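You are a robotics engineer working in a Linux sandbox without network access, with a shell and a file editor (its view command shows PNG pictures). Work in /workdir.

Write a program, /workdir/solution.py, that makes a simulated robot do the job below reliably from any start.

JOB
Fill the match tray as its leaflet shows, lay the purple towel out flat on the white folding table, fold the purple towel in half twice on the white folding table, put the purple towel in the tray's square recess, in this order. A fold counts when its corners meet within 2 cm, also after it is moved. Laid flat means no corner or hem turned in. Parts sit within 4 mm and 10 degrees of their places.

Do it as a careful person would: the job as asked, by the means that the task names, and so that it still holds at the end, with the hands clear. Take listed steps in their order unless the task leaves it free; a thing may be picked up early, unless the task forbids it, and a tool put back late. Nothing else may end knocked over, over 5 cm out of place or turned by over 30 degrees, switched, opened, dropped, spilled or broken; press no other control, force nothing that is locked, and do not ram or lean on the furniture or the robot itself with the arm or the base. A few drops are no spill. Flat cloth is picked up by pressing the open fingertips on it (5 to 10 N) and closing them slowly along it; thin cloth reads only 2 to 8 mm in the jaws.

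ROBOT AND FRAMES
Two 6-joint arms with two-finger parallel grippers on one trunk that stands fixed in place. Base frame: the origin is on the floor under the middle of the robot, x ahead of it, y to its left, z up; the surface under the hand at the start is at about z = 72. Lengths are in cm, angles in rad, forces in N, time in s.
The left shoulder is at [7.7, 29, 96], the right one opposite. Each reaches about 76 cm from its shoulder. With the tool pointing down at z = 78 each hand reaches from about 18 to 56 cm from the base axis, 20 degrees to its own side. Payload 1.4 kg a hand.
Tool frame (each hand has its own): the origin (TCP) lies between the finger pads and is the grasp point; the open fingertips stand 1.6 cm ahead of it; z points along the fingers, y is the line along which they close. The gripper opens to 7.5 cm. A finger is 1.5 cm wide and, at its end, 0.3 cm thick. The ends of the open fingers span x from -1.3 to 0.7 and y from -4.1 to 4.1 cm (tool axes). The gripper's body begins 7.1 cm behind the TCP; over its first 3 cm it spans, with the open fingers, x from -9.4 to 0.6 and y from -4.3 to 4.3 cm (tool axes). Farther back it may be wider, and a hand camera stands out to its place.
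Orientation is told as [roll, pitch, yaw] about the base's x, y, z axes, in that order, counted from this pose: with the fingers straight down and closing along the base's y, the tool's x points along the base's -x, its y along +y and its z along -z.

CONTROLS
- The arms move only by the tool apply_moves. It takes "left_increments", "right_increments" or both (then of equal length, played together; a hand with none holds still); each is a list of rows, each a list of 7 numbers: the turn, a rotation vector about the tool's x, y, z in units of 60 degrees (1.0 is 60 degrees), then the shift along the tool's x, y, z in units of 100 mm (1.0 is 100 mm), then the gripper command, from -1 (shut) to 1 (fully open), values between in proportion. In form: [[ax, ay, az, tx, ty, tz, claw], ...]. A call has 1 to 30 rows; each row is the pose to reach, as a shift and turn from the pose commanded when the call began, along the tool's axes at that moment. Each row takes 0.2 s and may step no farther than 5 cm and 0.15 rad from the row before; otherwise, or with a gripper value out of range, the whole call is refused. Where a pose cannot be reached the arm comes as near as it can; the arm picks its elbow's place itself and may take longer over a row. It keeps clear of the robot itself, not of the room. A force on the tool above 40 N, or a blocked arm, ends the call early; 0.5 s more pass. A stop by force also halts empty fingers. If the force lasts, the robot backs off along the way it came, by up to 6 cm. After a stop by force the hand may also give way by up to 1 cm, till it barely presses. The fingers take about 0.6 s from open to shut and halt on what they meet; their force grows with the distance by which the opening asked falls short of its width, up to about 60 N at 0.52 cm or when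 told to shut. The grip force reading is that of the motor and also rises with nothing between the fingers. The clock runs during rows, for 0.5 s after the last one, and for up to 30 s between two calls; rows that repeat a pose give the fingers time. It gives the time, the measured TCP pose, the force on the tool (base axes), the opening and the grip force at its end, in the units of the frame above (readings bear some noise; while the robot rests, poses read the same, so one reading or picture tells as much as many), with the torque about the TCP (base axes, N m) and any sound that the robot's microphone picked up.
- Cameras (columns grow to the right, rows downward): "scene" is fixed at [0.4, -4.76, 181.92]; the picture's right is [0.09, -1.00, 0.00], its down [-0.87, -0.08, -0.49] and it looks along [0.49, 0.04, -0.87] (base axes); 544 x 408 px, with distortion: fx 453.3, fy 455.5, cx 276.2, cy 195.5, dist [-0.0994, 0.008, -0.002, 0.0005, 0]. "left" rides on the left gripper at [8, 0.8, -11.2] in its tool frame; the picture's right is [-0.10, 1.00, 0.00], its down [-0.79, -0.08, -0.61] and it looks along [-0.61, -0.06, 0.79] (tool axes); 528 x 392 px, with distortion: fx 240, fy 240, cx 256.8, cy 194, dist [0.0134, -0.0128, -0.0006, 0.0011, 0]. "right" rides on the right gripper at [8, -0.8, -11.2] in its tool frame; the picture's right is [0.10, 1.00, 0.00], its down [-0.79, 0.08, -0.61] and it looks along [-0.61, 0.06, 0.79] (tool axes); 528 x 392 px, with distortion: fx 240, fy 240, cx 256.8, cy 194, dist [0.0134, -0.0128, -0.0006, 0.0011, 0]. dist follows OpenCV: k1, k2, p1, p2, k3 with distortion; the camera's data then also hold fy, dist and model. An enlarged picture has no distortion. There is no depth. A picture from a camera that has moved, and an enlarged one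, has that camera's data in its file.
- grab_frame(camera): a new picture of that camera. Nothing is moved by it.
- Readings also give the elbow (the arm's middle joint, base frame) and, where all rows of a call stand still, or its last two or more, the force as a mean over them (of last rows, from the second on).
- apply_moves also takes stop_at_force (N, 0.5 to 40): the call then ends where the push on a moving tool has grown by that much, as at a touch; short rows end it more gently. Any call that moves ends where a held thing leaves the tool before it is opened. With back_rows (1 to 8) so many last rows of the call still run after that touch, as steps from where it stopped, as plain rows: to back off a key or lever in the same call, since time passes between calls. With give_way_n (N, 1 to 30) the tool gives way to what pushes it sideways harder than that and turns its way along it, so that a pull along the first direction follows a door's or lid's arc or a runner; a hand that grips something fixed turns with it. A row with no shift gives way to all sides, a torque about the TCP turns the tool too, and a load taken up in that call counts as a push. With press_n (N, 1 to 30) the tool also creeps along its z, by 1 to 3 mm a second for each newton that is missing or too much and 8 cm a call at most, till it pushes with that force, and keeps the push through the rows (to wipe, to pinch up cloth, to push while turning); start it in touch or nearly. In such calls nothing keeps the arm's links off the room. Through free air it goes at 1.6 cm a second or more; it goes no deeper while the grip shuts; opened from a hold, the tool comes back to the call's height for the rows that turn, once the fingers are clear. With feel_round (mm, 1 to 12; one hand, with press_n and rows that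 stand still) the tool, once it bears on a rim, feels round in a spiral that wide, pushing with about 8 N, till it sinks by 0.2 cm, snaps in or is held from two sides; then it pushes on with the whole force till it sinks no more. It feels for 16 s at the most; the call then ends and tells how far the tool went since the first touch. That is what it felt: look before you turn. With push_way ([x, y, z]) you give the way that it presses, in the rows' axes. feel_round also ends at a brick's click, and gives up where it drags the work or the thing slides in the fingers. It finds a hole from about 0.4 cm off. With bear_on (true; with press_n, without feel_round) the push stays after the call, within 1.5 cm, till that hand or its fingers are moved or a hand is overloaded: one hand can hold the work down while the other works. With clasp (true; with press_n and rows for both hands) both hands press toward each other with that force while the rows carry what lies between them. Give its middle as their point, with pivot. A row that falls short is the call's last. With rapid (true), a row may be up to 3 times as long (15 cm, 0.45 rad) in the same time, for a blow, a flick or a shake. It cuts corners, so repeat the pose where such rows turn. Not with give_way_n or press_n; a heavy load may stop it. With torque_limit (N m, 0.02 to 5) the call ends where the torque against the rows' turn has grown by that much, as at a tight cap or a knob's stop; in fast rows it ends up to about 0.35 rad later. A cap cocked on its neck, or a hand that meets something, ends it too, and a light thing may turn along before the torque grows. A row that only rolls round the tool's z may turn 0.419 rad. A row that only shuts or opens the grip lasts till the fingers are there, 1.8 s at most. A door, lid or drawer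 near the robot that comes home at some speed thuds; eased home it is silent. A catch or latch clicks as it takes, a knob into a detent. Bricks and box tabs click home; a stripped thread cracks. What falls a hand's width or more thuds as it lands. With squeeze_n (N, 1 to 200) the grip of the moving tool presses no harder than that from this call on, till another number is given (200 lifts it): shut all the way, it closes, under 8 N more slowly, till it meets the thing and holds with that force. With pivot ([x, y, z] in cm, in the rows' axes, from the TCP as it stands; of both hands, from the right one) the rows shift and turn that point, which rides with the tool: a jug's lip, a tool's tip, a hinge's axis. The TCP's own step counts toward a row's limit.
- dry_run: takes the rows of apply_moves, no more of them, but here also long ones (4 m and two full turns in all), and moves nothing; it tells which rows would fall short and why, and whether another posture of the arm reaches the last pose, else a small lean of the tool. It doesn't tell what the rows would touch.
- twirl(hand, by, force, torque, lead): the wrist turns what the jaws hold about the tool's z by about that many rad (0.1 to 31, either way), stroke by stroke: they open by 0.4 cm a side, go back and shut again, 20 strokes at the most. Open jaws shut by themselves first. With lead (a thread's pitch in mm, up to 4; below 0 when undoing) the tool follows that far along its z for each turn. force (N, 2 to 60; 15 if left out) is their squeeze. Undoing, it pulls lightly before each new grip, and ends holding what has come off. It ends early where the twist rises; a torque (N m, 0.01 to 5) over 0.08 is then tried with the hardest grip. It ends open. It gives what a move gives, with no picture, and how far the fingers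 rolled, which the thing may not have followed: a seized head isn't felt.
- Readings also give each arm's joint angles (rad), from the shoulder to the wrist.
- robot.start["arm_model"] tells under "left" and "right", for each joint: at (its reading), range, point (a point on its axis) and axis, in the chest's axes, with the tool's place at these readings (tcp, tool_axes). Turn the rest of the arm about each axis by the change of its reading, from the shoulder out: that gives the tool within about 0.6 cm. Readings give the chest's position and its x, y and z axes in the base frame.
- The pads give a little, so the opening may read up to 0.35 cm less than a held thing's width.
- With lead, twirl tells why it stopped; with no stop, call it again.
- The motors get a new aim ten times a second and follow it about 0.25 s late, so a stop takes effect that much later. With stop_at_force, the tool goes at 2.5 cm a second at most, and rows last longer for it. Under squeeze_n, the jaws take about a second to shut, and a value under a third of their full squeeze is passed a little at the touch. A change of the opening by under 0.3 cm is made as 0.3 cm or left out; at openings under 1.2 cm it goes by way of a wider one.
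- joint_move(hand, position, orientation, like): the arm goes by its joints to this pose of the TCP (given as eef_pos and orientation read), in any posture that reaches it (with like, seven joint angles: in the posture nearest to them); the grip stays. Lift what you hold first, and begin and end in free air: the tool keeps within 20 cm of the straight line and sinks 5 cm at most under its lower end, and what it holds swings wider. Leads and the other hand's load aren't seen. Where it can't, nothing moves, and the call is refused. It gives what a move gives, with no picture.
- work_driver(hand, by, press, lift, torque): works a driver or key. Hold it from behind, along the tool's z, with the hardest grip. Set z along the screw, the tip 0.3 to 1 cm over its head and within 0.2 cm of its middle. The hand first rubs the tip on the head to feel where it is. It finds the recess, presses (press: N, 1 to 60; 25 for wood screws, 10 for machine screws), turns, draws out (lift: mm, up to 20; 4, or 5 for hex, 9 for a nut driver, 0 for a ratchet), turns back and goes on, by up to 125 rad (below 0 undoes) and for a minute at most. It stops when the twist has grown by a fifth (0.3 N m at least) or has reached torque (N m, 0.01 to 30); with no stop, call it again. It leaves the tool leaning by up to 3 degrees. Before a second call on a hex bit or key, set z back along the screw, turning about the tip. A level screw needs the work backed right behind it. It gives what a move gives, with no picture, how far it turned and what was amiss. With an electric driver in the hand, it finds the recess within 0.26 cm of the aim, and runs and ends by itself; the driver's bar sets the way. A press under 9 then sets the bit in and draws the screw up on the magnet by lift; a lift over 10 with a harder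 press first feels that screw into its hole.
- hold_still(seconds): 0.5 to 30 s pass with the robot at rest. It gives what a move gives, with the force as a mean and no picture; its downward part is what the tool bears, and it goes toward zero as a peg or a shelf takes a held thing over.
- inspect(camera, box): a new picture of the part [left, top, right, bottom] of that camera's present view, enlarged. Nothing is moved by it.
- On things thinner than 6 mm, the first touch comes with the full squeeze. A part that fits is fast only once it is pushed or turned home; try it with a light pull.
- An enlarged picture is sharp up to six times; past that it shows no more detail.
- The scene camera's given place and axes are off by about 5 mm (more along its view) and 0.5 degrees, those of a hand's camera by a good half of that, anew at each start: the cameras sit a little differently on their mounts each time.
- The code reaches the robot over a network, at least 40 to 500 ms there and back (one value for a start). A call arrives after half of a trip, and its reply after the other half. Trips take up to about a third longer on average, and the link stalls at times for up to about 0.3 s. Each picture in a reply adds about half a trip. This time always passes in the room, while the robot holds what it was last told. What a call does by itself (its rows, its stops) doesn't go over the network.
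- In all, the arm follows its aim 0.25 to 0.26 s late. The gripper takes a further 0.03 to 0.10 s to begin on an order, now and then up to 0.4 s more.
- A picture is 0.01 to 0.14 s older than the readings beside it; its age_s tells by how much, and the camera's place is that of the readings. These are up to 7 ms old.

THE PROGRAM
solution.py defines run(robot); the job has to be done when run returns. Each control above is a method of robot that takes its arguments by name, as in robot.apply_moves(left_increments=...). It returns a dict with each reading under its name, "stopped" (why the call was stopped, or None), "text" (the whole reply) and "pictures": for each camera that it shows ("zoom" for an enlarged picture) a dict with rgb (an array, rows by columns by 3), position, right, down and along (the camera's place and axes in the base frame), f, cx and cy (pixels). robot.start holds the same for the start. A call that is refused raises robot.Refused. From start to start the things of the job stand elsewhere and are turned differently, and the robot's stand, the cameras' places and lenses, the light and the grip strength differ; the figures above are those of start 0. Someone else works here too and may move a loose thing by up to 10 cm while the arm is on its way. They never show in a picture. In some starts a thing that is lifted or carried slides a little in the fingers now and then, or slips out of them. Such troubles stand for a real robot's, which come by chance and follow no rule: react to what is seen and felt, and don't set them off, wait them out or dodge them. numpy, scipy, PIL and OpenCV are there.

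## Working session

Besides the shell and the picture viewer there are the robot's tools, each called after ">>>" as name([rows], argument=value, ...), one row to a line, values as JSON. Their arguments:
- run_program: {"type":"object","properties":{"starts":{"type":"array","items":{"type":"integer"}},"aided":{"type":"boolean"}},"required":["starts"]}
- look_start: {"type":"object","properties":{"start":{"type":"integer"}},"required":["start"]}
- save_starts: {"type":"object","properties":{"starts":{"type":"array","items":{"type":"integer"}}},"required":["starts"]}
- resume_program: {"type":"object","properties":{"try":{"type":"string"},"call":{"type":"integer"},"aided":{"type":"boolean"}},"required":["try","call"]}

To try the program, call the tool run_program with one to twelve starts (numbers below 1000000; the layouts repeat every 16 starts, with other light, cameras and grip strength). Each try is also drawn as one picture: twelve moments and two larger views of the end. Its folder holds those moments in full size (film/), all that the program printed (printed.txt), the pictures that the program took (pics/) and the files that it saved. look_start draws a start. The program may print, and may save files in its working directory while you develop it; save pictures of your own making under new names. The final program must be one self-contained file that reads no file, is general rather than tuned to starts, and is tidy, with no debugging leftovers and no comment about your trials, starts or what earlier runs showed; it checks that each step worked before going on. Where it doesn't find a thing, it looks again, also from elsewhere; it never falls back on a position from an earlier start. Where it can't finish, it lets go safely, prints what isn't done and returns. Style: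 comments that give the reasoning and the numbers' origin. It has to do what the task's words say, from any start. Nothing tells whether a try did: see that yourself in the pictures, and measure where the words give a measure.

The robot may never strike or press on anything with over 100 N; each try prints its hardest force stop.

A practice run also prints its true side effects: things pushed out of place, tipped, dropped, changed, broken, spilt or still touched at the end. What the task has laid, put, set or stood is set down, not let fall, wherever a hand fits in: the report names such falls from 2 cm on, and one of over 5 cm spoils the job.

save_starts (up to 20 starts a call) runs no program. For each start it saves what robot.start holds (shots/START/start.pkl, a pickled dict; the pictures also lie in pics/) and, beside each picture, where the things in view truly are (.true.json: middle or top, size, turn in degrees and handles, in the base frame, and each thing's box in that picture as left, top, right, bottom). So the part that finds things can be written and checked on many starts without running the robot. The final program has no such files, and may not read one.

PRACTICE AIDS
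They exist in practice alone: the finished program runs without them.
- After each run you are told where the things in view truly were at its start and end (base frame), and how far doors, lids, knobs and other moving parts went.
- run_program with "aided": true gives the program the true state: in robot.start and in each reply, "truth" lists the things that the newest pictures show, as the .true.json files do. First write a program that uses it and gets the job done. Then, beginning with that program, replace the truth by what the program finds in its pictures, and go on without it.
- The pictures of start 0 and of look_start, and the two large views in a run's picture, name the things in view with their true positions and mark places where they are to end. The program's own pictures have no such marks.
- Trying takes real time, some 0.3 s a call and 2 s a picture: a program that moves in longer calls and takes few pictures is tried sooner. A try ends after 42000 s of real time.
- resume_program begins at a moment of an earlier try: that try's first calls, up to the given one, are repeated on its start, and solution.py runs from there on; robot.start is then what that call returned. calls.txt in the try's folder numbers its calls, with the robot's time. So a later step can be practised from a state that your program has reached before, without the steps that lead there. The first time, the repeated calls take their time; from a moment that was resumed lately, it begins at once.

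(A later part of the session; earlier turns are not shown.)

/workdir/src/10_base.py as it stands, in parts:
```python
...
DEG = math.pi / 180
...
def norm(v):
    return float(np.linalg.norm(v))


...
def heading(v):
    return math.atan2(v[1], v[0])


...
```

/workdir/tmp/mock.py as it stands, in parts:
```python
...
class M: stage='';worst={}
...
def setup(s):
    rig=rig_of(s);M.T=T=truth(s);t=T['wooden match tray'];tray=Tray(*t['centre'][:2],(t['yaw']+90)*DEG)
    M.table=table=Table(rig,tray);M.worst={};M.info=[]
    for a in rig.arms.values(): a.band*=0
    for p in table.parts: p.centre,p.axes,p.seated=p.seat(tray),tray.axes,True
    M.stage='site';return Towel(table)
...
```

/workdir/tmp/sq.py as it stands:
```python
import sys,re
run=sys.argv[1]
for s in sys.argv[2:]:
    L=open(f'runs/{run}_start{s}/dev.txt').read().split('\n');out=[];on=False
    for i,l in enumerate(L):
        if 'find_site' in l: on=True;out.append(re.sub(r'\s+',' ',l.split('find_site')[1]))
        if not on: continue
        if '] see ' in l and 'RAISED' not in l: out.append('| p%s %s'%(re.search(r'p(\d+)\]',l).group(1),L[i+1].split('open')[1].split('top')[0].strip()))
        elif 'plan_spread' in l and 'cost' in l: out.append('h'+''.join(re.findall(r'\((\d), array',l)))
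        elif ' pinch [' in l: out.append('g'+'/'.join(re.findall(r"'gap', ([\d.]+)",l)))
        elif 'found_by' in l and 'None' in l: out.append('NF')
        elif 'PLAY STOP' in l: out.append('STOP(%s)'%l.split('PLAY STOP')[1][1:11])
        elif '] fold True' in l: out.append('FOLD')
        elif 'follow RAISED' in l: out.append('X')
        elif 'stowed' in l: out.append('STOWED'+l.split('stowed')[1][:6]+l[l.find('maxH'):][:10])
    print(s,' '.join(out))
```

```bash
cd /workdir && head -c 29000 src/50_fill.py
```

```text
# ------------------------------------------------------------------------------------- what stands on the table

# The robot's own shelf, measured in side views, and the 7 mm that the robot keeps from it.
SHELF = np.array([[-9.0, -46.0, 80.8], [16.7, 46.0, 88.9]])
LEAFLET = 28.0      # the leaflet's foot lies this far along the tray from its middle, and it leans away from there


@functools.cache
def gripper_points(arm, opening):
    """Points all over the outside of the fingers, the gripper's body, the wrist and the camera, in the tool's axes."""
    points = []
    for z in np.arange(TIP, FINGER[-1, 0], -0.75):
        low, high, thick = (np.interp(-z, -FINGER[:, 0], FINGER[:, i]) for i in (1, 2, 3))
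        points += [(x, sign * (opening / 2 + y), z) for x in np.linspace(low, high, 2 + int((high - low) / 1.5))
                   for y in (0, thick) for sign in (-1, 1)]
    points += itertools.product(np.linspace(-9.4, 0.7, 5), np.linspace(-5, 5, 5), (-6.5, -9.0))
    points += [(-4.4 + 3.6 * d[0], 3.6 * d[1], z) for d in ring(np.zeros(3), 1, 8)[0] for z in (-12, -16, -20)]
    points += [(x, 0, -11.8) for x in (1, 3, 5)]
    points += itertools.product((7.2, 10.4), np.sign(arm.eye[1]) * 0.8 + np.array([-1.6, 1.6]), (-10.5, -13.7))
    return np.array(points)


def outside_box(points, low, high):
    return np.linalg.norm(np.maximum(np.maximum(low - points, points - high), 0), axis=-1)


class Table:
    """The tray, the parts and the towel, as last seen."""

    def __init__(self, rig, tray):
        self.rig, self.tray, self.first_tray = rig, tray, tray
        self.parts = [Part(name) for name in KINDS]
        self.towel = np.zeros((0, 2))
        self.chart = self.room = None

    def holds(self, place):
        """Whether a place is in front of the robot and of the leaflet, not far from the tray and within reach."""
        u, v, _ = self.first_tray.local(place)
        return (place[0] > 12 and u < LEAFLET and abs(v) < 62
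                and min(norm((place - shoulder)[:2]) for shoulder in SHOULDER.values()) < 72)

    def covered(self, view, parts, margin=0.25):
        """Where the robot or one of these parts covers a picture."""
        mask = view.hidden.copy()
        for part in parts:
            if part.centre is not None:
                mask |= hull_mask(view, part.contour(view, part.centre, part.axes), margin)
        return mask

    def note(self, view):
        """Takes in where a picture shows the parts that are not in the tray yet."""
        corners = self.tray.corners()
        tray = hull_mask(view, np.r_[corners, corners - 1.8 * UP], 0.7)
        for part in sorted(self.parts, key=lambda part: not (part.ball and part.colour)):
            if part.seated:
                continue
            # A sliver of a ball has the colour of the pick or the shaper; wood and felt have those of three parts.
            others = [other for other in self.parts if other is not part and (other.seated or other.ball and other.colour)]
            blocked = self.covered(view, others, 0.5)
            if part.name in ('green chalk', 'timer', 'shaper'):
                blocked |= tray
            for likeness, centre, yaw in sorted(part.sightings(view, blocked), key=lambda seen: -seen[0]):
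                if likeness > 0.45 and self.holds(centre) and all(norm(centre - no) > 1.5 for no in part.refuted):
                    same = part.centre is not None and norm(centre - part.centre) < 3
                    if likeness > min(part.likeness - 0.1 * same, 0.7):
                        part.centre, part.axes, part.likeness = centre, rot([0, 0, yaw]), likeness
                    break

    def overview(self):
        """Parks the arms and takes in the table from the scene camera, with the towel and the bare ground."""
        rig = self.rig
        area = np.array([self.tray.point(u, v, TABLE) for u in (-20, LEAFLET) for v in (10, 52)])
        rig.park(*rig.arms.values(), clear=area)
        whole = rig.look()
        self.chart, self.room = bare_table(whole)
        self.towel = self.chart.xy[::3, ::3][self.chart.draw(whole, purple(whole), TABLE + 1.5)[::3, ::3] > 0.5]
        self.note(rig.look(None, area, 2.0))
        return whole

    def search(self, wanted):
        """Looks from one place after another until all the wanted parts have been seen clearly."""
        def found():
            return all(part.likeness > 0.6 for part in wanted)

        whole = self.overview()
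        if not found():
            self.note(whole)
        for u, v in (-9, 25), (10, 25), (-9, 43), (12, 43), (-5, 0), (10, 0), (0, 62):
            views = self.views_of(self.tray.point(u, v, TABLE))
            while not found() and (view := next(views, None)):
                self.note(view)

    @staticmethod
    def lookout(arm, target, distance):
        """The pose, as upright as the arm allows, from which a hand's camera shows a place; or None."""
        poses = (vantage(arm, target, heading(target - SHOULDER[arm.side]) + turn * DEG, tilt * DEG, distance)
                 for turn in (0, 30, -30) for tilt in (0, 8, 15, 25, 35))
        return next(((p, R) for p, R in poses if arm.slack(p, R) > 0.1 and p[0] > 22 and p[2] > 84
                     and (p + R @ arm.eye)[2] > 94), None)

    def views_of(self, target, distance=34, margin=None):
        """Yields a picture of a place from each hand that can get one, the nearer arm first."""
        for arm in sorted(self.rig.arms.values(), key=lambda arm: norm(target - SHOULDER[arm.side])):
            pose = self.lookout(arm, target, distance)
            if pose:
                self.rig.go(arm, *pose, OPEN)
                yield self.rig.look(arm, margin and [target], margin)

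    def clearance(self, points, skip=None, ground=True):
        """How near some points come to the parts (but skip), the shelf, the leaflet and, with ground, tray and table."""
        u, v, z = self.first_tray.local(points).T
        gaps = [outside_box(points, *SHELF), np.maximum(LEAFLET + 0.6 * (z - TABLE) - u, abs(v - 10) - 24)]
        if ground:
            half = np.array([*TRAY_HALF, 0])
            gaps += [z - TABLE - 0.3, outside_box(self.tray.local(points), -half, half + TRAY_TOP * UP)]
        for part in self.parts:
            if part is not skip and part.centre is not None:
                own = (points - part.centre) @ part.axes
                if part.ball:
                    gaps.append(np.linalg.norm(own, axis=1) - BALL)
                else:
                    beside = np.hypot(own[:, 0], own[:, 1]) - part.half * (1.3 if part.square else 1)
                    gaps.append(np.hypot(np.maximum(beside, 0), np.maximum(abs(own[:, 2]) - part.height / 2, 0)))
        return min(gap.min() for gap in gaps)

    def measure_tray(self, view, carried=(), reaches=(0.6, 0.35, 0.2, 0.12)):
        """Fits the tray in a hand's picture, leaving out what the parts hide. Returns the fitted view, or None."""
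        view = copy.copy(view)
        view.hidden = self.covered(view, [part for part in self.parts if part.seated] + list(carried), 0.35)
        fitted, quality = self.tray.fit(view, 0.006, 0.4, reaches)
        return fitted if quality > 0.55 else None

    def update_tray(self, arm, carried=()):
        """Finds the tray again from above, also if it has been moved; the parts in it go along."""
        for attempt in range(3):
            view = self.rig.look(arm)
            fitted = self.measure_tray(view, carried, (1.0, 0.6, 0.35, 0.2))
            tray = self.tray.as_seen(view, fitted) if fitted else Tray.spot(self.rig.look() if attempt else view, self.tray)
            if tray:
                self.tray = tray
                for part in self.parts:
                    if part.seated:
                        part.centre, part.axes = part.seat(tray), tray.axes
            if fitted:
                return
        raise Trouble('the tray could not be found again')


# ---------------------------------------------------------------------------------------------- filling the tray

TILTS = (-38, -30, -20, -10, 0, 8, 15, 22, 28, 34)    # degrees
LEAN = 14 * DEG     # a part goes into its pocket leaning so, which puts its low edge 4 to 8 mm ahead of the high one
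SQUEEZE = 30.0      # N; some ten times a ball's weight, and gentle enough for the chalk's card box


def width_in(part, axes, R):
    """How wide a part is between the jaws."""
    return 2 * part.half * (abs(R[:, 1] @ axes[:, :2]).sum() if part.square else 1)


def jaws_for(part, axes, R):
    """The opening that takes a part in with 8 mm to spare on each side."""
    return min(OPEN, width_in(part, axes, R) + 1.6)


def hand_for(part, centre, R):
    """Where the TCP must be to hold an upright part or a ball with its middle there."""
    if part.ball:
        return centre - R @ [-0.3, 0, 0.5]
    # The fingertips take the top 1.2 to 2.2 cm only, so that they stay above the tray when the part is down in it.
    depth = min(part.height - 2.05, 1.6)
    return centre + (part.height / 2 - depth) * UP - R @ [0, 0, 1.2]


def hover_for(part, R):
    """The step from a grasp up to where the hand waits and looks, with the fingertips 2 cm over the part."""
    return (6.5 if part.ball else 4.0) * way_up(R)


def best_lean(table, arm, part, seat, R, body):
    """The side toward which a held part can best lean as it enters its pocket, as (room, slack, direction).

    It leans along the jaws, where its place in the hand is least well known; chalk leans onto a corner.
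    """
    options, foot = [], at(seat, TRAY_FLOOR)
    for turn in (45, -45, 135, -135) if part.square else (0, 180):
        low = toward(hand_yaw(R) + turn * DEG)
        lean, p = rot(LEAN * np.cross(UP, low)), hand_for(part, seat, R)
        options.append((table.clearance(at(seat, TRAY_TOP - 0.4) + (p + body @ R.T - foot) @ lean.T, part, False),
                        arm.slack(at(seat, TRAY_TOP) + lean @ (p - foot), lean @ R), low))
    return max(options, key=lambda option: min(option[0], 1.1, 6 * option[1] - 0.1) + 0.3 * R[:, 2] @ option[2])


def attitudes(part, centre, axes, askew):
    """The hand's axes that could hold a part, as (extra cost, tilt, axes). With askew, chalk is taken by its edges too."""
    for turn, tilt in itertools.product(range(0, 360, 15), TILTS):
        R = attitude(heading(axes[:, 0]) + turn * DEG, tilt * DEG)
        if not part.square or turn % 90 == 0:
            yield 0.0, tilt, R
        elif askew:
            yield 1.5, tilt, R
        if part.ball and centre[0] < 26 and tilt in (-20, 0, 15, 28):
            for lean in 15, 27, 39:     # a ball near the shelf is also taken with the hand leaning out
                yield lean / 80, tilt, rot([0, lean * DEG, 0]) @ R


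def stances(table, arm, part, centre, axes, seating=False, askew=False):
    """The ways in which an arm can hold a part at a place, as (cost, tilt, axes of the hand), the best first."""
    radial, result = heading(centre - SHOULDER[arm.side]), []
    for cost, tilt, R in attitudes(part, centre, axes, askew):
        p, hover = hand_for(part, centre, R), hover_for(part, R)
        slack = min(arm.slack(p, R), arm.slack(p + hover, R))
        if slack < 0.04:
            continue
        shape = gripper_points(arm, round(jaws_for(part, axes, R) - 0.7 * seating, 1))
        body = p + shape @ R.T
        room = min(table.clearance(body, part, not seating), table.clearance(np.r_[body + hover / 2, body + hover], part))
        if seating and not part.ball:
            room, slack = map(min, (room, slack), best_lean(table, arm, part, centre, R, shape))
        if room < 0.25 or slack < 0.04:
            continue
        sight = np.linspace(centre, p + R @ arm.eye + (0 if seating else hover), 12)[2:]
        towel = np.linalg.norm(table.towel[:, None] - body[shape[:, 2] > 0, :2], axis=-1).min(initial=9)
        result.append((cost + 0.035 * abs(tilt - 10) + 0.08 * seating * max(0, tilt - 20) + 0.25 * abs(wrap(heading(-R[:, 0]) - radial))
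                       + 4 * max(0, 0.3 - slack) + 2 * max(0, 1.1 - room) + 0.4 * max(0, 2.5 - towel)
                       + 0.6 * max(0, 1.3 - table.clearance(sight, part, False)), tilt, R))
    return sorted(result, key=lambda stance: stance[0])


def best_move(table, part, start, goal, seating):
    """The cheapest way to carry a part from start to goal, each (middle, axes).

    An upright part must keep its lean in the jaws, so the hand needs the same tilt at both ends.
    Returns (cost, arm, axes of the hand at the start, axes of the hand at the goal), or None.
    """
    options = []
    for arm in table.rig.arms.values():
        puts = stances(table, arm, part, *goal, seating)
        takes = stances(table, arm, part, *start, askew=not seating) if puts else []
        for tilt in TILTS:
            take = next((stance for stance in takes if stance[1] == tilt), None)
            put = next((stance for stance in puts if part.ball or stance[1] == tilt), None)
            if take and put:
                options.append((take[0] + put[0], arm, take[2], put[2]))
    return min(options, key=lambda option: option[0], default=None)


def plan(table, part):
    """How to take a part to its seat, or else to a free place from which that can be done.

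    Returns (cost, arm, axes of the hand at the start, axes of the hand at the goal, the free place or None), or None.
    """
    start, seat = (part.centre, part.axes), (part.seat(table.tray), table.tray.axes)
    direct = best_move(table, part, start, seat, True)
    options = [(*direct, None)] if direct else []
    if direct and (direct[0] < 3.5 or part.ball):
        return options[0]
    places = [at(xy, TABLE + part.height / 2) for xy in table.chart.xy[::6, ::6][table.room[::6, ::6] > 3.5]]
    places = [place for place in places if table.holds(place) and place[0] > 27 and table.tray.local(place)[1] > 15
              and table.clearance(place[None], part, False) > 5]
    places.sort(key=lambda place: max(norm(place - seat[0]), norm(place - part.centre)) + place[0] / 2)
    for place in places[:24:4]:
        goal = place, rot([0, 0, heading(place - SHOULDER['right'])])
        first = best_move(table, part, start, goal, False)
        onward = first and best_move(table, part, goal, seat, True)
        if onward:
            options.append((first[0] + onward[0] + 1, *first[1:], place))
        if len(options) >= 3:
            break
    return min(options, key=lambda option: option[0], default=None)


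def close_look(table, arm, part):
    """Measures a part twice from the hand that hovers over it. Returns whether it lies still, where it was expected."""
    def fit(view, guess):
        level = TABLE + part.height / 2
        centre, axes, quality = part.fit(view, at(guess, level), part.axes, [1, 1, 0.4 if part.ball else 0.25],
                                         [0, 0, 0.3 * part.square], (0.9, 0.5, 0.25, 0.12))
        # A ball may lie 7 mm higher, on its rest. The others' height is better known than their size tells it.
        return centre if part.ball else view.on_plane(view.project(centre), level), axes, quality

    expected, part.likeness = part.centre, 0.0
    whole = table.rig.look(arm)
    table.note(whole)
    if norm((part.centre - expected)[:2]) > 1.8:
        return False
    first = fit(whole, part.centre)[0]
    centre, axes, quality = fit(table.rig.look(arm, [first], part.height / 2 + 2.0), first)
    if quality < (0.25 if part.likeness > 0.45 else 0.5):
        part.refuted.append(expected)
        part.centre, part.likeness = None, 0.0
        return False
    part.centre, part.axes, part.likeness = centre, axes, 0.9
    return norm((centre - first)[:2]) < 0.8


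def take_part(table, arm, part, R):
    """Picks a part up. Returns its pose in the tool's axes, or None if it has to be looked for again."""
    rig, hover, opening, before = table.rig, hover_for(part, R), jaws_for(part, part.axes, R), part.axes
    if rig.go(arm, hand_for(part, part.centre, R) + hover, R, opening) or not close_look(table, arm, part):
        return None
    if part.square:
        turn = wrap(heading(part.axes[:, 0]) - heading(before[:, 0]), math.pi / 2)
        if abs(turn) > 12 * DEG:
            return None
        R = rot([0, 0, turn]) @ R
    p = hand_for(part, part.centre, R)
    if rig.move({arm: arm.path((p + 0.7 * hover, R), (p, R), step=1.3, rows=2)}):
        return None
    rig.settle(arm, p, R)
    p, R, _ = arm.pose
    hold = (part.centre - p) @ R * [1, 0, 1], R.T @ part.axes
    rig.grip({arm: 0.0}, 2, squeeze_n=SQUEEZE)
    if not holding(arm, part) or rig.move({arm: arm.path((p + 0.4 * hover, R), step=1.0)}) or not holding(arm, part):
        let_go(rig, arm, opening, hover)
        return None
    return hold


def holding(arm, part):
    """Whether the jaws are as far apart as the part is wide; the pads give by up to 3.5 mm."""
    return 2 * part.half - 0.5 < arm.gap < 2 * part.half * (1.42 if part.square else 1) + 0.3


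def let_go(rig, arm, opening, step):
    rig.grip({arm: opening})
    p, R, _ = arm.pose
    rig.move({arm: arm.path((p + step, R), step=1.6)})
    rig.renew(arm)


def upright(part, hold, R, axes):
    """The tool's axes, turned a little so that the held part stands upright and, if square, square to these axes."""
    if part.ball:
        return R
    R = rot(np.cross(R @ hold[1][:, 2], UP)) @ R
    if part.square:
        R = rot([0, 0, wrap(heading(axes[:, 0]) - heading(R @ hold[1][:, 0]), math.pi / 2)]) @ R
    return R


def sight_seat(table, arm, part, hold):
    """Where a held part's pocket is, as this hand sees it in one enlarged picture: its mouth and its axes."""
    mouth = at(part.seat(table.tray), TRAY_TOP)
    p, R, _ = arm.pose
    part.centre, part.axes = p + R @ hold[0], R @ hold[1]
    view = table.rig.look(arm, [mouth, part.centre], 5.0)
    fitted = table.measure_tray(view, [part]) or view
    # The part too was placed by where its ray met a level plane, so an error in the hand's height cancels.
    return view.on_plane(fitted.project(mouth), TRAY_TOP), view.R @ fitted.R.T @ table.tray.axes


def seat_ball(table, arm, part, hold, R):
    """Lowers a ball into its hole, where it has 2 cm of room and centres itself. Returns whether it got there."""
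    p = part.seat(table.tray) - R @ hold[0]
    return not table.rig.move({arm: arm.path((p + 2 * UP, R), step=2.0) + glide((p + 2 * UP, R, 0), (p, R, 0), 0.5)})


def seat_in_pocket(table, arm, part, hold, R, miss):
    """Puts a held part into its pocket; miss (cm) shifts the first touch. Returns whether it reached the floor.

    A pocket is only 1 mm wider on each side, less than the joints' friction lets the arm aim. So the part leans, dips
    its low edge in well clear of the wall, is pushed against that wall, which lines it up, and is righted as it sinks.
    The pushes are 2 to 4 N: more than the joints' friction, less than what would slide the tray.
    """
    rig = table.rig
    mouth, axes = at(part.seat(table.tray), TRAY_TOP), table.tray.axes
    low = best_lean(table, arm, part, part.seat(table.tray), R, gripper_points(arm, arm.gap + 0.9))[2]
    aside, foot = np.cross(UP, low), hold[0] - part.height / 2 * hold[1][:, 2]
    start = (miss[0] - 0.65) * low + miss[1] * aside

    def pose(place, lean):
        """The tool's pose with the middle of the part's foot at that place."""
        leaning = rot(lean * aside) @ upright(part, hold, R, axes)
        return place - leaning @ foot, leaning

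    def where():
        return arm.pose[0] + arm.pose[1] @ foot

    def push(step, lean, *forces):
        """Moves the foot on by a step, if nothing holds it, with these forces (toward the low side, aside, down)."""
        goal = pose(where() + step, lean)
        rig.move({arm: arm.path(*[arm.pushing(*goal, np.array([low, aside, -UP]).T @ force) for force in forces],
                                step=0.6, rows=2)}, touching=True)
        return where()[2] - TRAY_TOP

    if rig.move({arm: arm.path(pose(mouth + start + 1.5 * UP, LEAN), step=1.6, rows=2)}):
        return False
    mouth, axes = sight_seat(table, arm, part, hold)
    rig.move({arm: arm.path(pose(mouth + start + 0.8 * UP, LEAN), pose(mouth + start + 0.1 * UP, LEAN), step=0.4, rows=2)},
             touching=True)
    touch = where()[2] - TRAY_TOP
    for _ in range(3):
        before, touch = touch, push(-0.1 * UP, LEAN, (0, 0, 1.5))
        if touch > before - 0.2:
            break
    push(0.5 * low, LEAN, (1.0, 0, 2.5), (2.5, 0, 2.5))
    if (where() - mouth) @ low < 0:     # friction has held it short of the wall
        push(0.3 * low, LEAN, (3.5, 0, 1.5))
    push(0.2 * low, LEAN, (2.5, 2, 2.5), (2.5, -2, 2.5), (2.5, 0, 2.5))
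    if norm((where() - mouth)[:2]) > 1.1:
        return False
    height = push(-0.3 * UP, 0.0, (1.5, 0, 3))
    for _ in range(3):
        before = height
        if height > TRAY_FLOOR - TRAY_TOP + 0.15:
            height = push(-0.2 * UP, 0.0, (0, 2, 3.5), (-2, 0, 3.5), (0, -2, 3.5), (2, 0, 3.5), (0, 0, 4))
        if height > before - 0.15:
            break
    # The floor is 1.4 cm under the rim. A part that has slid in the jaws still shows that drop after its first touch.
    seated = height < -0.8 or height < touch - 1.05
    if seated:
        push(0 * UP, 0.0, (0, 0, 1))
    return seated


def check_seated(table, view, part):
    """Whether a picture shows a part in its seat. A pocket leaves no choice of place, so it only has to be still there."""
    part.centre, part.axes = part.seat(table.tray), table.tray.axes
    fitted = table.measure_tray(view, [part]) or view
    if part.ball:
        fitted.hidden = view.hidden
        centre, _, quality = part.fit(fitted, part.centre, part.axes, [0.5, 0.5, 0.05], [0, 0, 0], (0.5, 0.3, 0.15))
        part.seated = quality > 0.35 and norm((centre - part.centre)[:2]) < 0.6
    else:
        top = ring(at(part.centre, TRAY_FLOOR + part.height), 0.7 * part.half, 12)[0]
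        part.seated = sample(part.tint(view), fitted.project(top)).mean() > 0.5
    return part.seated


def set_down(table, arm, part, hold, centre, R):
    """Stands a held part on the table."""
    rig = table.rig
    R = upright(part, hold, R, R @ hold[1])
    p = centre - R @ hold[0]
    rig.go(arm, p + 2 * UP, R)
    rig.move({arm: arm.path((p - 0.1 * UP, R), step=0.5)}, touching=True)
    part.centre, part.axes = arm.pose[0] + arm.pose[1] @ hold[0], rot([0, 0, heading(R @ hold[1][:, 0])])
    let_go(rig, arm, min(OPEN, arm.gap + 1.4), hover_for(part, R))


def fetch(table, part):
    """One attempt to bring a part nearer to its seat. Returns False if there is none to make."""
    for _ in range(2):
        if part.centre is None:
            table.search([part])
        if part.centre is None:
            part.refuted.clear()
    move = part.centre is not None and plan(table, part)
    if move:
        carry_part(table, part, *move[1:])
    return bool(move)


def carry_part(table, part, arm, R_take, R_put, place):
    """Picks a part up and seats it or, given a place, stands it there. One that won't go in is put back."""
    rig = table.rig
    hold = take_part(table, arm, part, R_take)
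    if hold is None:
        return
    if place is not None:
        set_down(table, arm, part, hold, place, R_put)
        return
    origin = part.centre
    try:
        for miss in (0, 0), (-0.5, 0.25), (0.45, -0.25), (0, 0):
            rig.go(arm, at(hand_for(part, part.seat(table.tray), R_put), 85.0), R_put)
            if not holding(arm, part):
                break
            p, R, _ = arm.pose
            part.centre, part.axes = p + R @ hold[0], R @ hold[1]
            table.update_tray(arm, [part])
            if seat_ball(table, arm, part, hold, R_put) if part.ball else seat_in_pocket(table, arm, part, hold, R_put, miss):
                let_go(rig, arm, min(OPEN, arm.gap + 1.0), 1.2 * hover_for(part, R_put))
                seat = part.seat(table.tray)
                views = itertools.chain([rig.look(arm, [seat], 6.0)], table.views_of(seat, 30, 12))
                any(check_seated(table, view, part) for view in views)
                break
    finally:
        if arm.opening == 0 and holding(arm, part):
            set_down(table, arm, part, hold, origin, R_take)
        elif not part.seated:
            part.centre, part.likeness = None, 0.0


def fill_tray(table):
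    """Goes through the leaflet's steps. Within a step, a part that its neighbour shuts in waits for that neighbour."""
    table.search(table.parts)
    for step in table.parts[:3], table.parts[3:5], table.parts[5:]:
        for _ in range(5 * len(step)):
            if not any(fetch(table, part) for part in step if not part.seated):
                break
        for part in step:
            if not part.seated:
                raise Trouble(f'the {part.name} is not in its place')
```

```bash
cd /workdir && tail -c +29001 src/50_fill.py; cat tmp/lib.py tmp/mock.py tmp/ed.py
```

```text
import glob,pickle,json,time,sys
for f in sorted(glob.glob('/workdir/src/[1-8]0_*.py')): exec(compile(open(f).read(),f,'exec'))
np.set_printoptions(precision=2,suppress=True,linewidth=190)
def truth(s): return {t['name']:t for t in json.load(open(f'/workdir/shots/{s}/pics/000_scene.true.json'))['things']}
class Fake:
    def __init__(s,start): s.start=start
def rig_of(s): return Rig(Fake(pickle.load(open(f'/workdir/shots/{s}/start.pkl','rb'))))
def u8(v): return np.clip(v.rgb[:,:,::-1]*220,0,255).astype('u1').copy()
def sheet(ims,n,w=None,out='/workdir/tmp/a.png'):
    w=w or min(544,1632//n);h=w*3//4
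    ims=[cv2.resize(i,(w,h),interpolation=cv2.INTER_AREA) for i in ims]
    while len(ims)%n: ims.append(ims[0]*0)
    cv2.imwrite(out,np.vstack([np.hstack(ims[i:i+n]) for i in range(0,len(ims),n)]))
NAMES={'white ball':'white match ball','red ball':'red match ball','yellow ball':'yellow match ball','blue chalk':'blue match chalk','green chalk':'green match chalk','timer':'sand shot timer','pick':'capped tip pick','shaper':'round tip shaper'}
def rundir(r,s): return '/workdir/runs/%03d_start%d'%(r,s)
def load(r,s,n):
    d=pickle.load(open(rundir(r,s)+'/v/%03d.pkl'%n,'rb'));v=View.__new__(View);v.__dict__=d
    v.rgb=cv2.imdecode(d['png'],1).astype('f4')/d['white'];v.hidden=cv2.imdecode(d['hid'],0)
    v.smooth=cv2.GaussianBlur(v.rgb,(0,0),.7);v.hsv=cv2.cvtColor(v.smooth,cv2.COLOR_RGB2HSV);v.n=n
    return v
def views(r,s): return (load(r,s,n) for n in range(len(glob.glob(rundir(r,s)+'/v/*.pkl'))))
def show(v,hid=False,label=None):
    im=u8(v)
    if hid: cv2.drawContours(im,cv2.findContours(v.hidden,cv2.RETR_LIST,cv2.CHAIN_APPROX_SIMPLE)[0],-1,(255,255,0),1)
    cv2.putText(im,label or f'{v.n} {v.tag}',(4,22),0,.8,(0,255,255),2);return im
def dots(im,px,col=(0,255,0),r=1):
    for p in np.reshape(px,(-1,2)):
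        if np.isfinite(p).all() and abs(p).max()<5000: cv2.circle(im,(int(round(p[0])),int(round(p[1]))),r,col,-1)
    return im
# kinematic dry run of the cloth stages on every layout: mock.py "[starts]" [noise]
exec(open('/workdir/tmp/lib.py').read())
class M: stage='';worst={}
def gap2(poses): return spacing(poses)
def gap2_old(poses):
    clouds=[]
    for arm,(p,R) in poses.items():
        j=arm.skeleton(arm.joints(p,R)[0])[0];clouds.append(np.r_[np.linspace(j[1],j[2],6),j[3:4],p+gripper_points(arm,3.0)@R.T])
    r=np.where(np.arange(len(clouds[0]))<7,5.0,0.0);return (cdist(*clouds)-r-r[:,None]).min()
def play(self,tracks,touching,options):
    n=len(next(iter(tracks.values())))
    for i in range(n):
        poses={a:a.pose[:2] for a in self.arms.values()};w=M.worst.setdefault(M.stage,[9,9,9])
        for arm,t in tracks.items():
            q,st=solve(arm.side,*t[i][:2]);p,R=arm.pose_at(q);w[0]=min(w[0],(q-LIMITS[:,0]).min(),(LIMITS[:,1]-q).min())
            w[1]=min(w[1],M.table.clearance(p+gripper_points(arm,3.0)@R.T,None,False));poses[arm]=p,R
        if norm(np.subtract(*[x[0] for x in poses.values()]))<45: w[2]=min(w[2],gap2(poses))
    for arm,t in tracks.items():
        arm.command,arm.opening=t[-1][:2],t[-1][2];arm.read=solve(arm.side,*arm.command)[0];arm.gap=max(.4,arm.opening)
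Rig.play=play;Rig.renew=lambda s,a:None;Rig.look=lambda s,*a,**k:s.scene;Arm.pushing=lambda s,p,R,f:(p,R)
def bare_table(*v,**k):
    chart=Chart((10,-70),(75,80),.5);P=np.dstack([chart.xy,chart.xy[...,0]*0+72]).reshape(-1,3);u,w,_=M.table.tray.local(P).T
    k=M.T['black ball rest'];L=(P-k['centre'])@rot([0,0,k['yaw']*DEG])
    bare=(u>-20)&(u<27)&(w>11)&(w<75)&~((abs(L[:,0])<3.5)&(abs(L[:,1])<12))&(P[:,0]>19)
    return chart,cv2.distanceTransform(np.pad(bare.reshape(chart.xy.shape[:2]),1).astype('u1'),cv2.DIST_L2,5)[1:-1,1:-1]*.5
Grasp.found_by=lambda s,*a:s
Table.update_tray=lambda *a:None
def att(R): return round(hand_yaw(R)/DEG),round(math.asin(-R[2,0])/DEG)
_p=pinch;_r=release
def pinch(rig,g,ax): M.info.append(M.stage+' '+str([att(R) for R in ax.values()]).replace(' ',''));return _p(rig,g,ax)
def release(rig,g,ax): M.info.append('>'+str([att(R) for R in ax.values()]).replace(' ',''));return _r(rig,g,ax)
def setup(s):
    rig=rig_of(s);M.T=T=truth(s);t=T['wooden match tray'];tray=Tray(*t['centre'][:2],(t['yaw']+90)*DEG)
    M.table=table=Table(rig,tray);M.worst={};M.info=[]
    for a in rig.arms.values(): a.band*=0
    for p in table.parts: p.centre,p.axes,p.seated=p.seat(tray),tray.axes,True
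    M.stage='site';return Towel(table)
if __name__=='__main__':
  rs=np.random.RandomState(1);noise=float(sys.argv[2]) if len(sys.argv)>2 else 0
  for s in eval(sys.argv[1]):
    t0=time.time();tw=setup(s);rig=tw.rig;S=tw.site;tray=tw.table.tray;out=[]
    if noise: S=Figure.upright(S.middle+np.r_[rs.randn(2)*noise,0],TOWEL/2,heading(S.ahead)+rs.randn()*3*DEG*noise)
    try:
        for i in 1,-1:
            M.stage='spread%d'%i;tw.middle=S.middle;tw.spread([(1,0,[S.hem(i,1),S.hem(i,-1)])]);rig.park(*tw.hands)
        M.stage='fold1';tw.folds=0;out.append(tw.fold(S))
        c=S.corners;mid={j:(c[1,j]+c[-1,j])/2 for j in(1,-1)};H=Figure(np.array([c[-1,-1],mid[-1],mid[1],c[-1,1]]))
        rig.park(*tw.hands);M.stage='fold2';tw.folds=1;out.append(tw.fold(H))
        Q=Figure(np.array([c[-1,1],mid[1],S.middle,(c[-1,-1]+c[-1,1])/2]));rig.park(*tw.hands);M.stage='stow';tw.stow(Q)
    except (Trouble,Mishap) as e: out.append(repr(e))
    print(s,'tray',tray.centre[:2],'site',S.middle[:2],round(heading(S.ahead)/DEG),out,'%.0fs'%(time.time()-t0),' '.join(M.info))
    print('      ',{k:np.round(w,2).tolist() for k,w in M.worst.items() if k!='site'})
def sub(path,old,new,count=1):
    path='/workdir/src/'+path;s=open(path).read()
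    assert old in s,(path,old[:60])
    open(path,'w').write(s.replace(old,new) if count==0 else s.replace(old,new,count))
def between(path,a,b,new):
    path='/workdir/src/'+path;s=open(path).read();i=s.index(a);j=s.index(b,i) if b else len(s)
    open(path,'w').write(s[:i]+new+s[j:])
B,R,T,P,F,C,M,DV='10_base.py','20_rig.py','30_tray.py','40_parts.py','50_fill.py','60_cloth.py','90_main.py','dev2.py'
```

```bash
cd /workdir && cp -r src src_bak_ctx13 && cat > tmp/q1.py <<'E'
exec(open('/workdir/tmp/mock.py').read().split("if __name__")[0])
for s in range(16):
    tw=setup(s);T=M.T;t=T['purple towel'];o=np.array(t['own_corners'])
    k=T['black ball rest']
    print(s,'tray',tw.table.tray.centre[:2].round(0),'rest',np.round(k['centre'][:2]),'site',tw.site.middle[:2],round(heading(tw.site.ahead)/DEG),'heap',np.round(t['centre'][:2]),'c3',o[2,:2].round(0),'c4',o[3,:2].round(0),'hem dir',round(heading(o[3]-o[2])/DEG),'len %.0f'%norm(o[3]-o[2]))
E
python3 tmp/q1.py; cat tmp/top.py; grep -n "Tray.fit\|^\[.*\] fit\|adjust" runs/024_start97/dev.txt | head -12; grep -n "^\[.*\] fit\|adjust" runs/024_start110/dev.txt | sed -n '1p;8,9p'
```

```text
0 tray [ 40. -30.] rest [34. -6.] site [41. 15.] -8 heap [58. -2.] c3 [63. -9.] c4 [63.  9.] hem dir 91 len 19
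1 tray [ 40. -35.] rest [ 37. -12.] site [40.  9.] 0 heap [58. -1.] c3 [60. -9.] c4 [65.  8.] hem dir 73 len 19
2 tray [60.  3.] rest [39. 16.] site [43. 33.] -40 heap [57. 35.] c3 [64. 32.] c4 [51. 48.] hem dir 130 len 21
3 tray [ 34. -20.] rest [29.  4.] site [41. 25.] -8 heap [55. 10.] c3 [58.  2.] c4 [60. 24.] hem dir 84 len 22
4 tray [ 40. -30.] rest [34. -6.] site [41. 15.] -8 heap [59. -5.] c3 [ 63. -12.] c4 [64.  9.] hem dir 87 len 21
5 tray [ 34. -35.] rest [ 29. -11.] site [40. 10.] 0 heap [54. -7.] c3 [ 58. -15.] c4 [58.  4.] hem dir 92 len 19
6 tray [ 40. -30.] rest [34. -6.] site [41. 15.] -8 heap [60. -3.] c3 [ 63. -11.] c4 [65. 11.] hem dir 83 len 22
7 tray [ 34. -35.] rest [ 27. -12.] site [40. 10.] 0 heap [54. -4.] c3 [ 60. -11.] c4 [58. 10.] hem dir 94 len 22
8 tray [ 34. -35.] rest [ 29. -11.] site [40. 10.] 0 heap [53. -7.] c3 [ 58. -14.] c4 [58.  4.] hem dir 91 len 19
9 tray [ 40. -30.] rest [32. -3.] site [43. 17.] -16 heap [58. -2.] c3 [63. -9.] c4 [63.  9.] hem dir 91 len 19
10 tray [ 40. -30.] rest [32. -7.] site [41. 14.] -8 heap [59.  3.] c3 [63. -4.] c4 [64. 16.] hem dir 85 len 20
11 tray [ 34. -20.] rest [28.  3.] site [41. 24.] -8 heap [54. 12.] c3 [60.  5.] c4 [58. 25.] hem dir 95 len 20
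12 tray [ 34. -40.] rest [ 28. -16.] site [40.  6.] 0 heap [ 53. -12.] c3 [ 58. -20.] c4 [58. -1.] hem dir 90 len 19
13 tray [ 40. -30.] rest [34. -6.] site [41. 15.] -8 heap [59. -4.] c3 [ 60. -12.] c4 [65.  9.] hem dir 79 len 22
14 tray [ 40. -30.] rest [34. -6.] site [41. 15.] -8 heap [60. -3.] c3 [ 62. -11.] c4 [66. 10.] hem dir 80 len 22
15 tray [ 40. -35.] rest [ 36. -13.] site [40.  8.] 0 heap [58. -7.] c3 [ 63. -14.] c4 [63.  4.] hem dir 91 len 19
# top.py RUN starts... : each round as a top-down chart (x up, y left) with true corners and the pinch places
exec(open('/workdir/tmp/lib.py').read())
import re
run=int(sys.argv[1]);rows=[];N=int(sys.argv[2]);S=200
for s in map(int,sys.argv[3:]):
    L=open(rundir(run,s)+'/dev.txt').read().split('\n');ims=[];cur=None
    for i,l in enumerate(L):
        if '] see ' in l and 'RAISED' not in l and 'folds None' in l:
            n=int(re.search(r'p(\d+)\]',l)[1])-1;v=load(run,s,n);t=v.truth['purple towel']
            m=np.array(t['centre']);ch=Chart(m-21,m+21,42/S);im=ch.draw(v,v.rgb,72.6)[:S,:S]
            im=np.clip(im[::-1,::-1,::-1]*235,0,255).astype('u1').copy();P=lambda p,ch=ch:(S-1-ch.pixels(np.array(p))).astype(int).tolist()
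            for k,c in enumerate(t['own_corners']): cv2.circle(im,P(c),2,(0,255,0),-1);cv2.putText(im,str(k+1),P(c),0,.45,(0,0,255),1)
            cv2.putText(im,'%d/%d %.2f y%.0f'%(s,n,t['lies_open'],m[1]),(2,12),0,.42,(0,0,0),1);ims.append(im);cur=(im,P)
        elif '] see ' in l: cur=None
        elif ' pinch [' in l and cur:
            for side,gap,tip in re.findall(r"\('(\w+)', \(.*?\), 'gap', ([\d.]+), 'tip', array\((\[.*?\])\)",l):
                p=cur[1](eval(tip));cv2.circle(cur[0],p,4,(0,255,255) if side=='left' else (255,255,0),2);cv2.putText(cur[0],gap,(p[0]-14,p[1]+16),0,.38,(0,90,0),1)
        elif cur and 'plan_spread' in l and 'cost' in l: cv2.putText(cur[0],'way'+re.search(r"'way', np.float64\((.*?)\)",l)[1],(2,S-4),0,.4,(0,0,0),1)
        elif cur and 'spread RAISED' in l: cv2.putText(cur[0],'X',(S-20,S-4),0,.7,(0,0,255),2)
    rows+=ims
while len(rows)%N: rows.append(rows[0]*0)
cv2.imwrite('/workdir/tmp/a.png',np.vstack([np.hstack(rows[i:i+N]) for i in range(0,len(rows),N)]))
1:[   5.4   21 p3] fit q 1.0 dc [ 0.02  1.98 -0.47] dR [-0.59  0.04 -0.08]
3:[  18.9   63 p5] fit q 0.98 dc [1.21 0.16 0.29] dR [ 0.38  1.41 -1.22]
4:[  21.3   71 p6] fit q 0.853 dc [1.92 0.19 0.3 ] dR [ 0.42  1.13 -1.49]
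5:[  23.6   77 p7] fit q 0.863 dc [0.85 2.39 0.1 ] dR [-0.84  0.65 -1.08]
7:[  38.0  118 p9] fit q 1.0 dc [0.57 0.31 0.41] dR [ 0.46  1.22 -1.74]
8:[  40.3  127 p10] fit q 0.994 dc [ 0.77 -0.35  0.26] dR [ 1.35  1.39 -1.52]
9:[  43.5  139 p11] fit q 0.989 dc [ 1.24 -0.46  0.35] dR [ 1.23  1.15 -1.77]
10:[  43.5  139 p11] adjust tray [ 39.48 -34.92   0.  ] 0.21 (array([ 0.22,  1.2 ,  0.47,  0.62, -1.62,  0.49]), array([ 2.83,  0.33, -0.16]), array([  8.1 ,   0.96, -11.52])) (array([-0.05,  1.44,  0.57,  0.38,  0.93,  1.85]), array([ 2.75, -0.39,  0.09]), array([  8.17,  -0.73, -11.26]))
11:[  43.5  139 p11] fit q 0.232 dc [ 0.75  0.9  -0.99] dR [-0.09  0.15  0.29]
21:[  73.8  246 p17] fit q 0.995 dc [0.03 0.15 0.04] dR [-0.04  0.26  0.15]
22:[  78.8  268 p18] fit q 1.0 dc [ 0.15  0.03 -0.02] dR [-0.15  0.23 -0.13]
33:[  96.4  324 p22] fit q 1.0 dc [ 0.06 -0.09  0.11] dR [-0.08  0.05  0.05]
1:[   4.9   19 p3] fit q 0.945 dc [1.37 1.11 0.19] dR [-0.27  0.61 -0.37]
10:[  45.1  137 p12] fit q 0.99 dc [ 1.78  0.31 -0.23] dR [-0.35  2.1  -0.75]
11:[  48.2  147 p13] fit q 0.997 dc [ 0.2   0.63 -0.57] dR [-1.36 -0.11 -0.09]
```

```bash
cd /workdir && python3 tmp/top.py 24 9 96 97 99 103 104 105 106 107 108 110 111 && python3 tmp/sq.py 24 96 97 99 103 104 105 106 107 108 110 111 | cut -c1-260
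```

```text
Traceback (most recent call last):
  File "/workdir/tmp/sq.py", line 4, in <module>
    L=open(f'runs/{run}_start{s}/dev.txt').read().split('\n');out=[];on=False
      ~~~~^^^^^^^^^^^^^^^^^^^^^^^^^^^^^^^^
FileNotFoundError: [Errno 2] No such file or directory: 'runs/24_start96/dev.txt'
```

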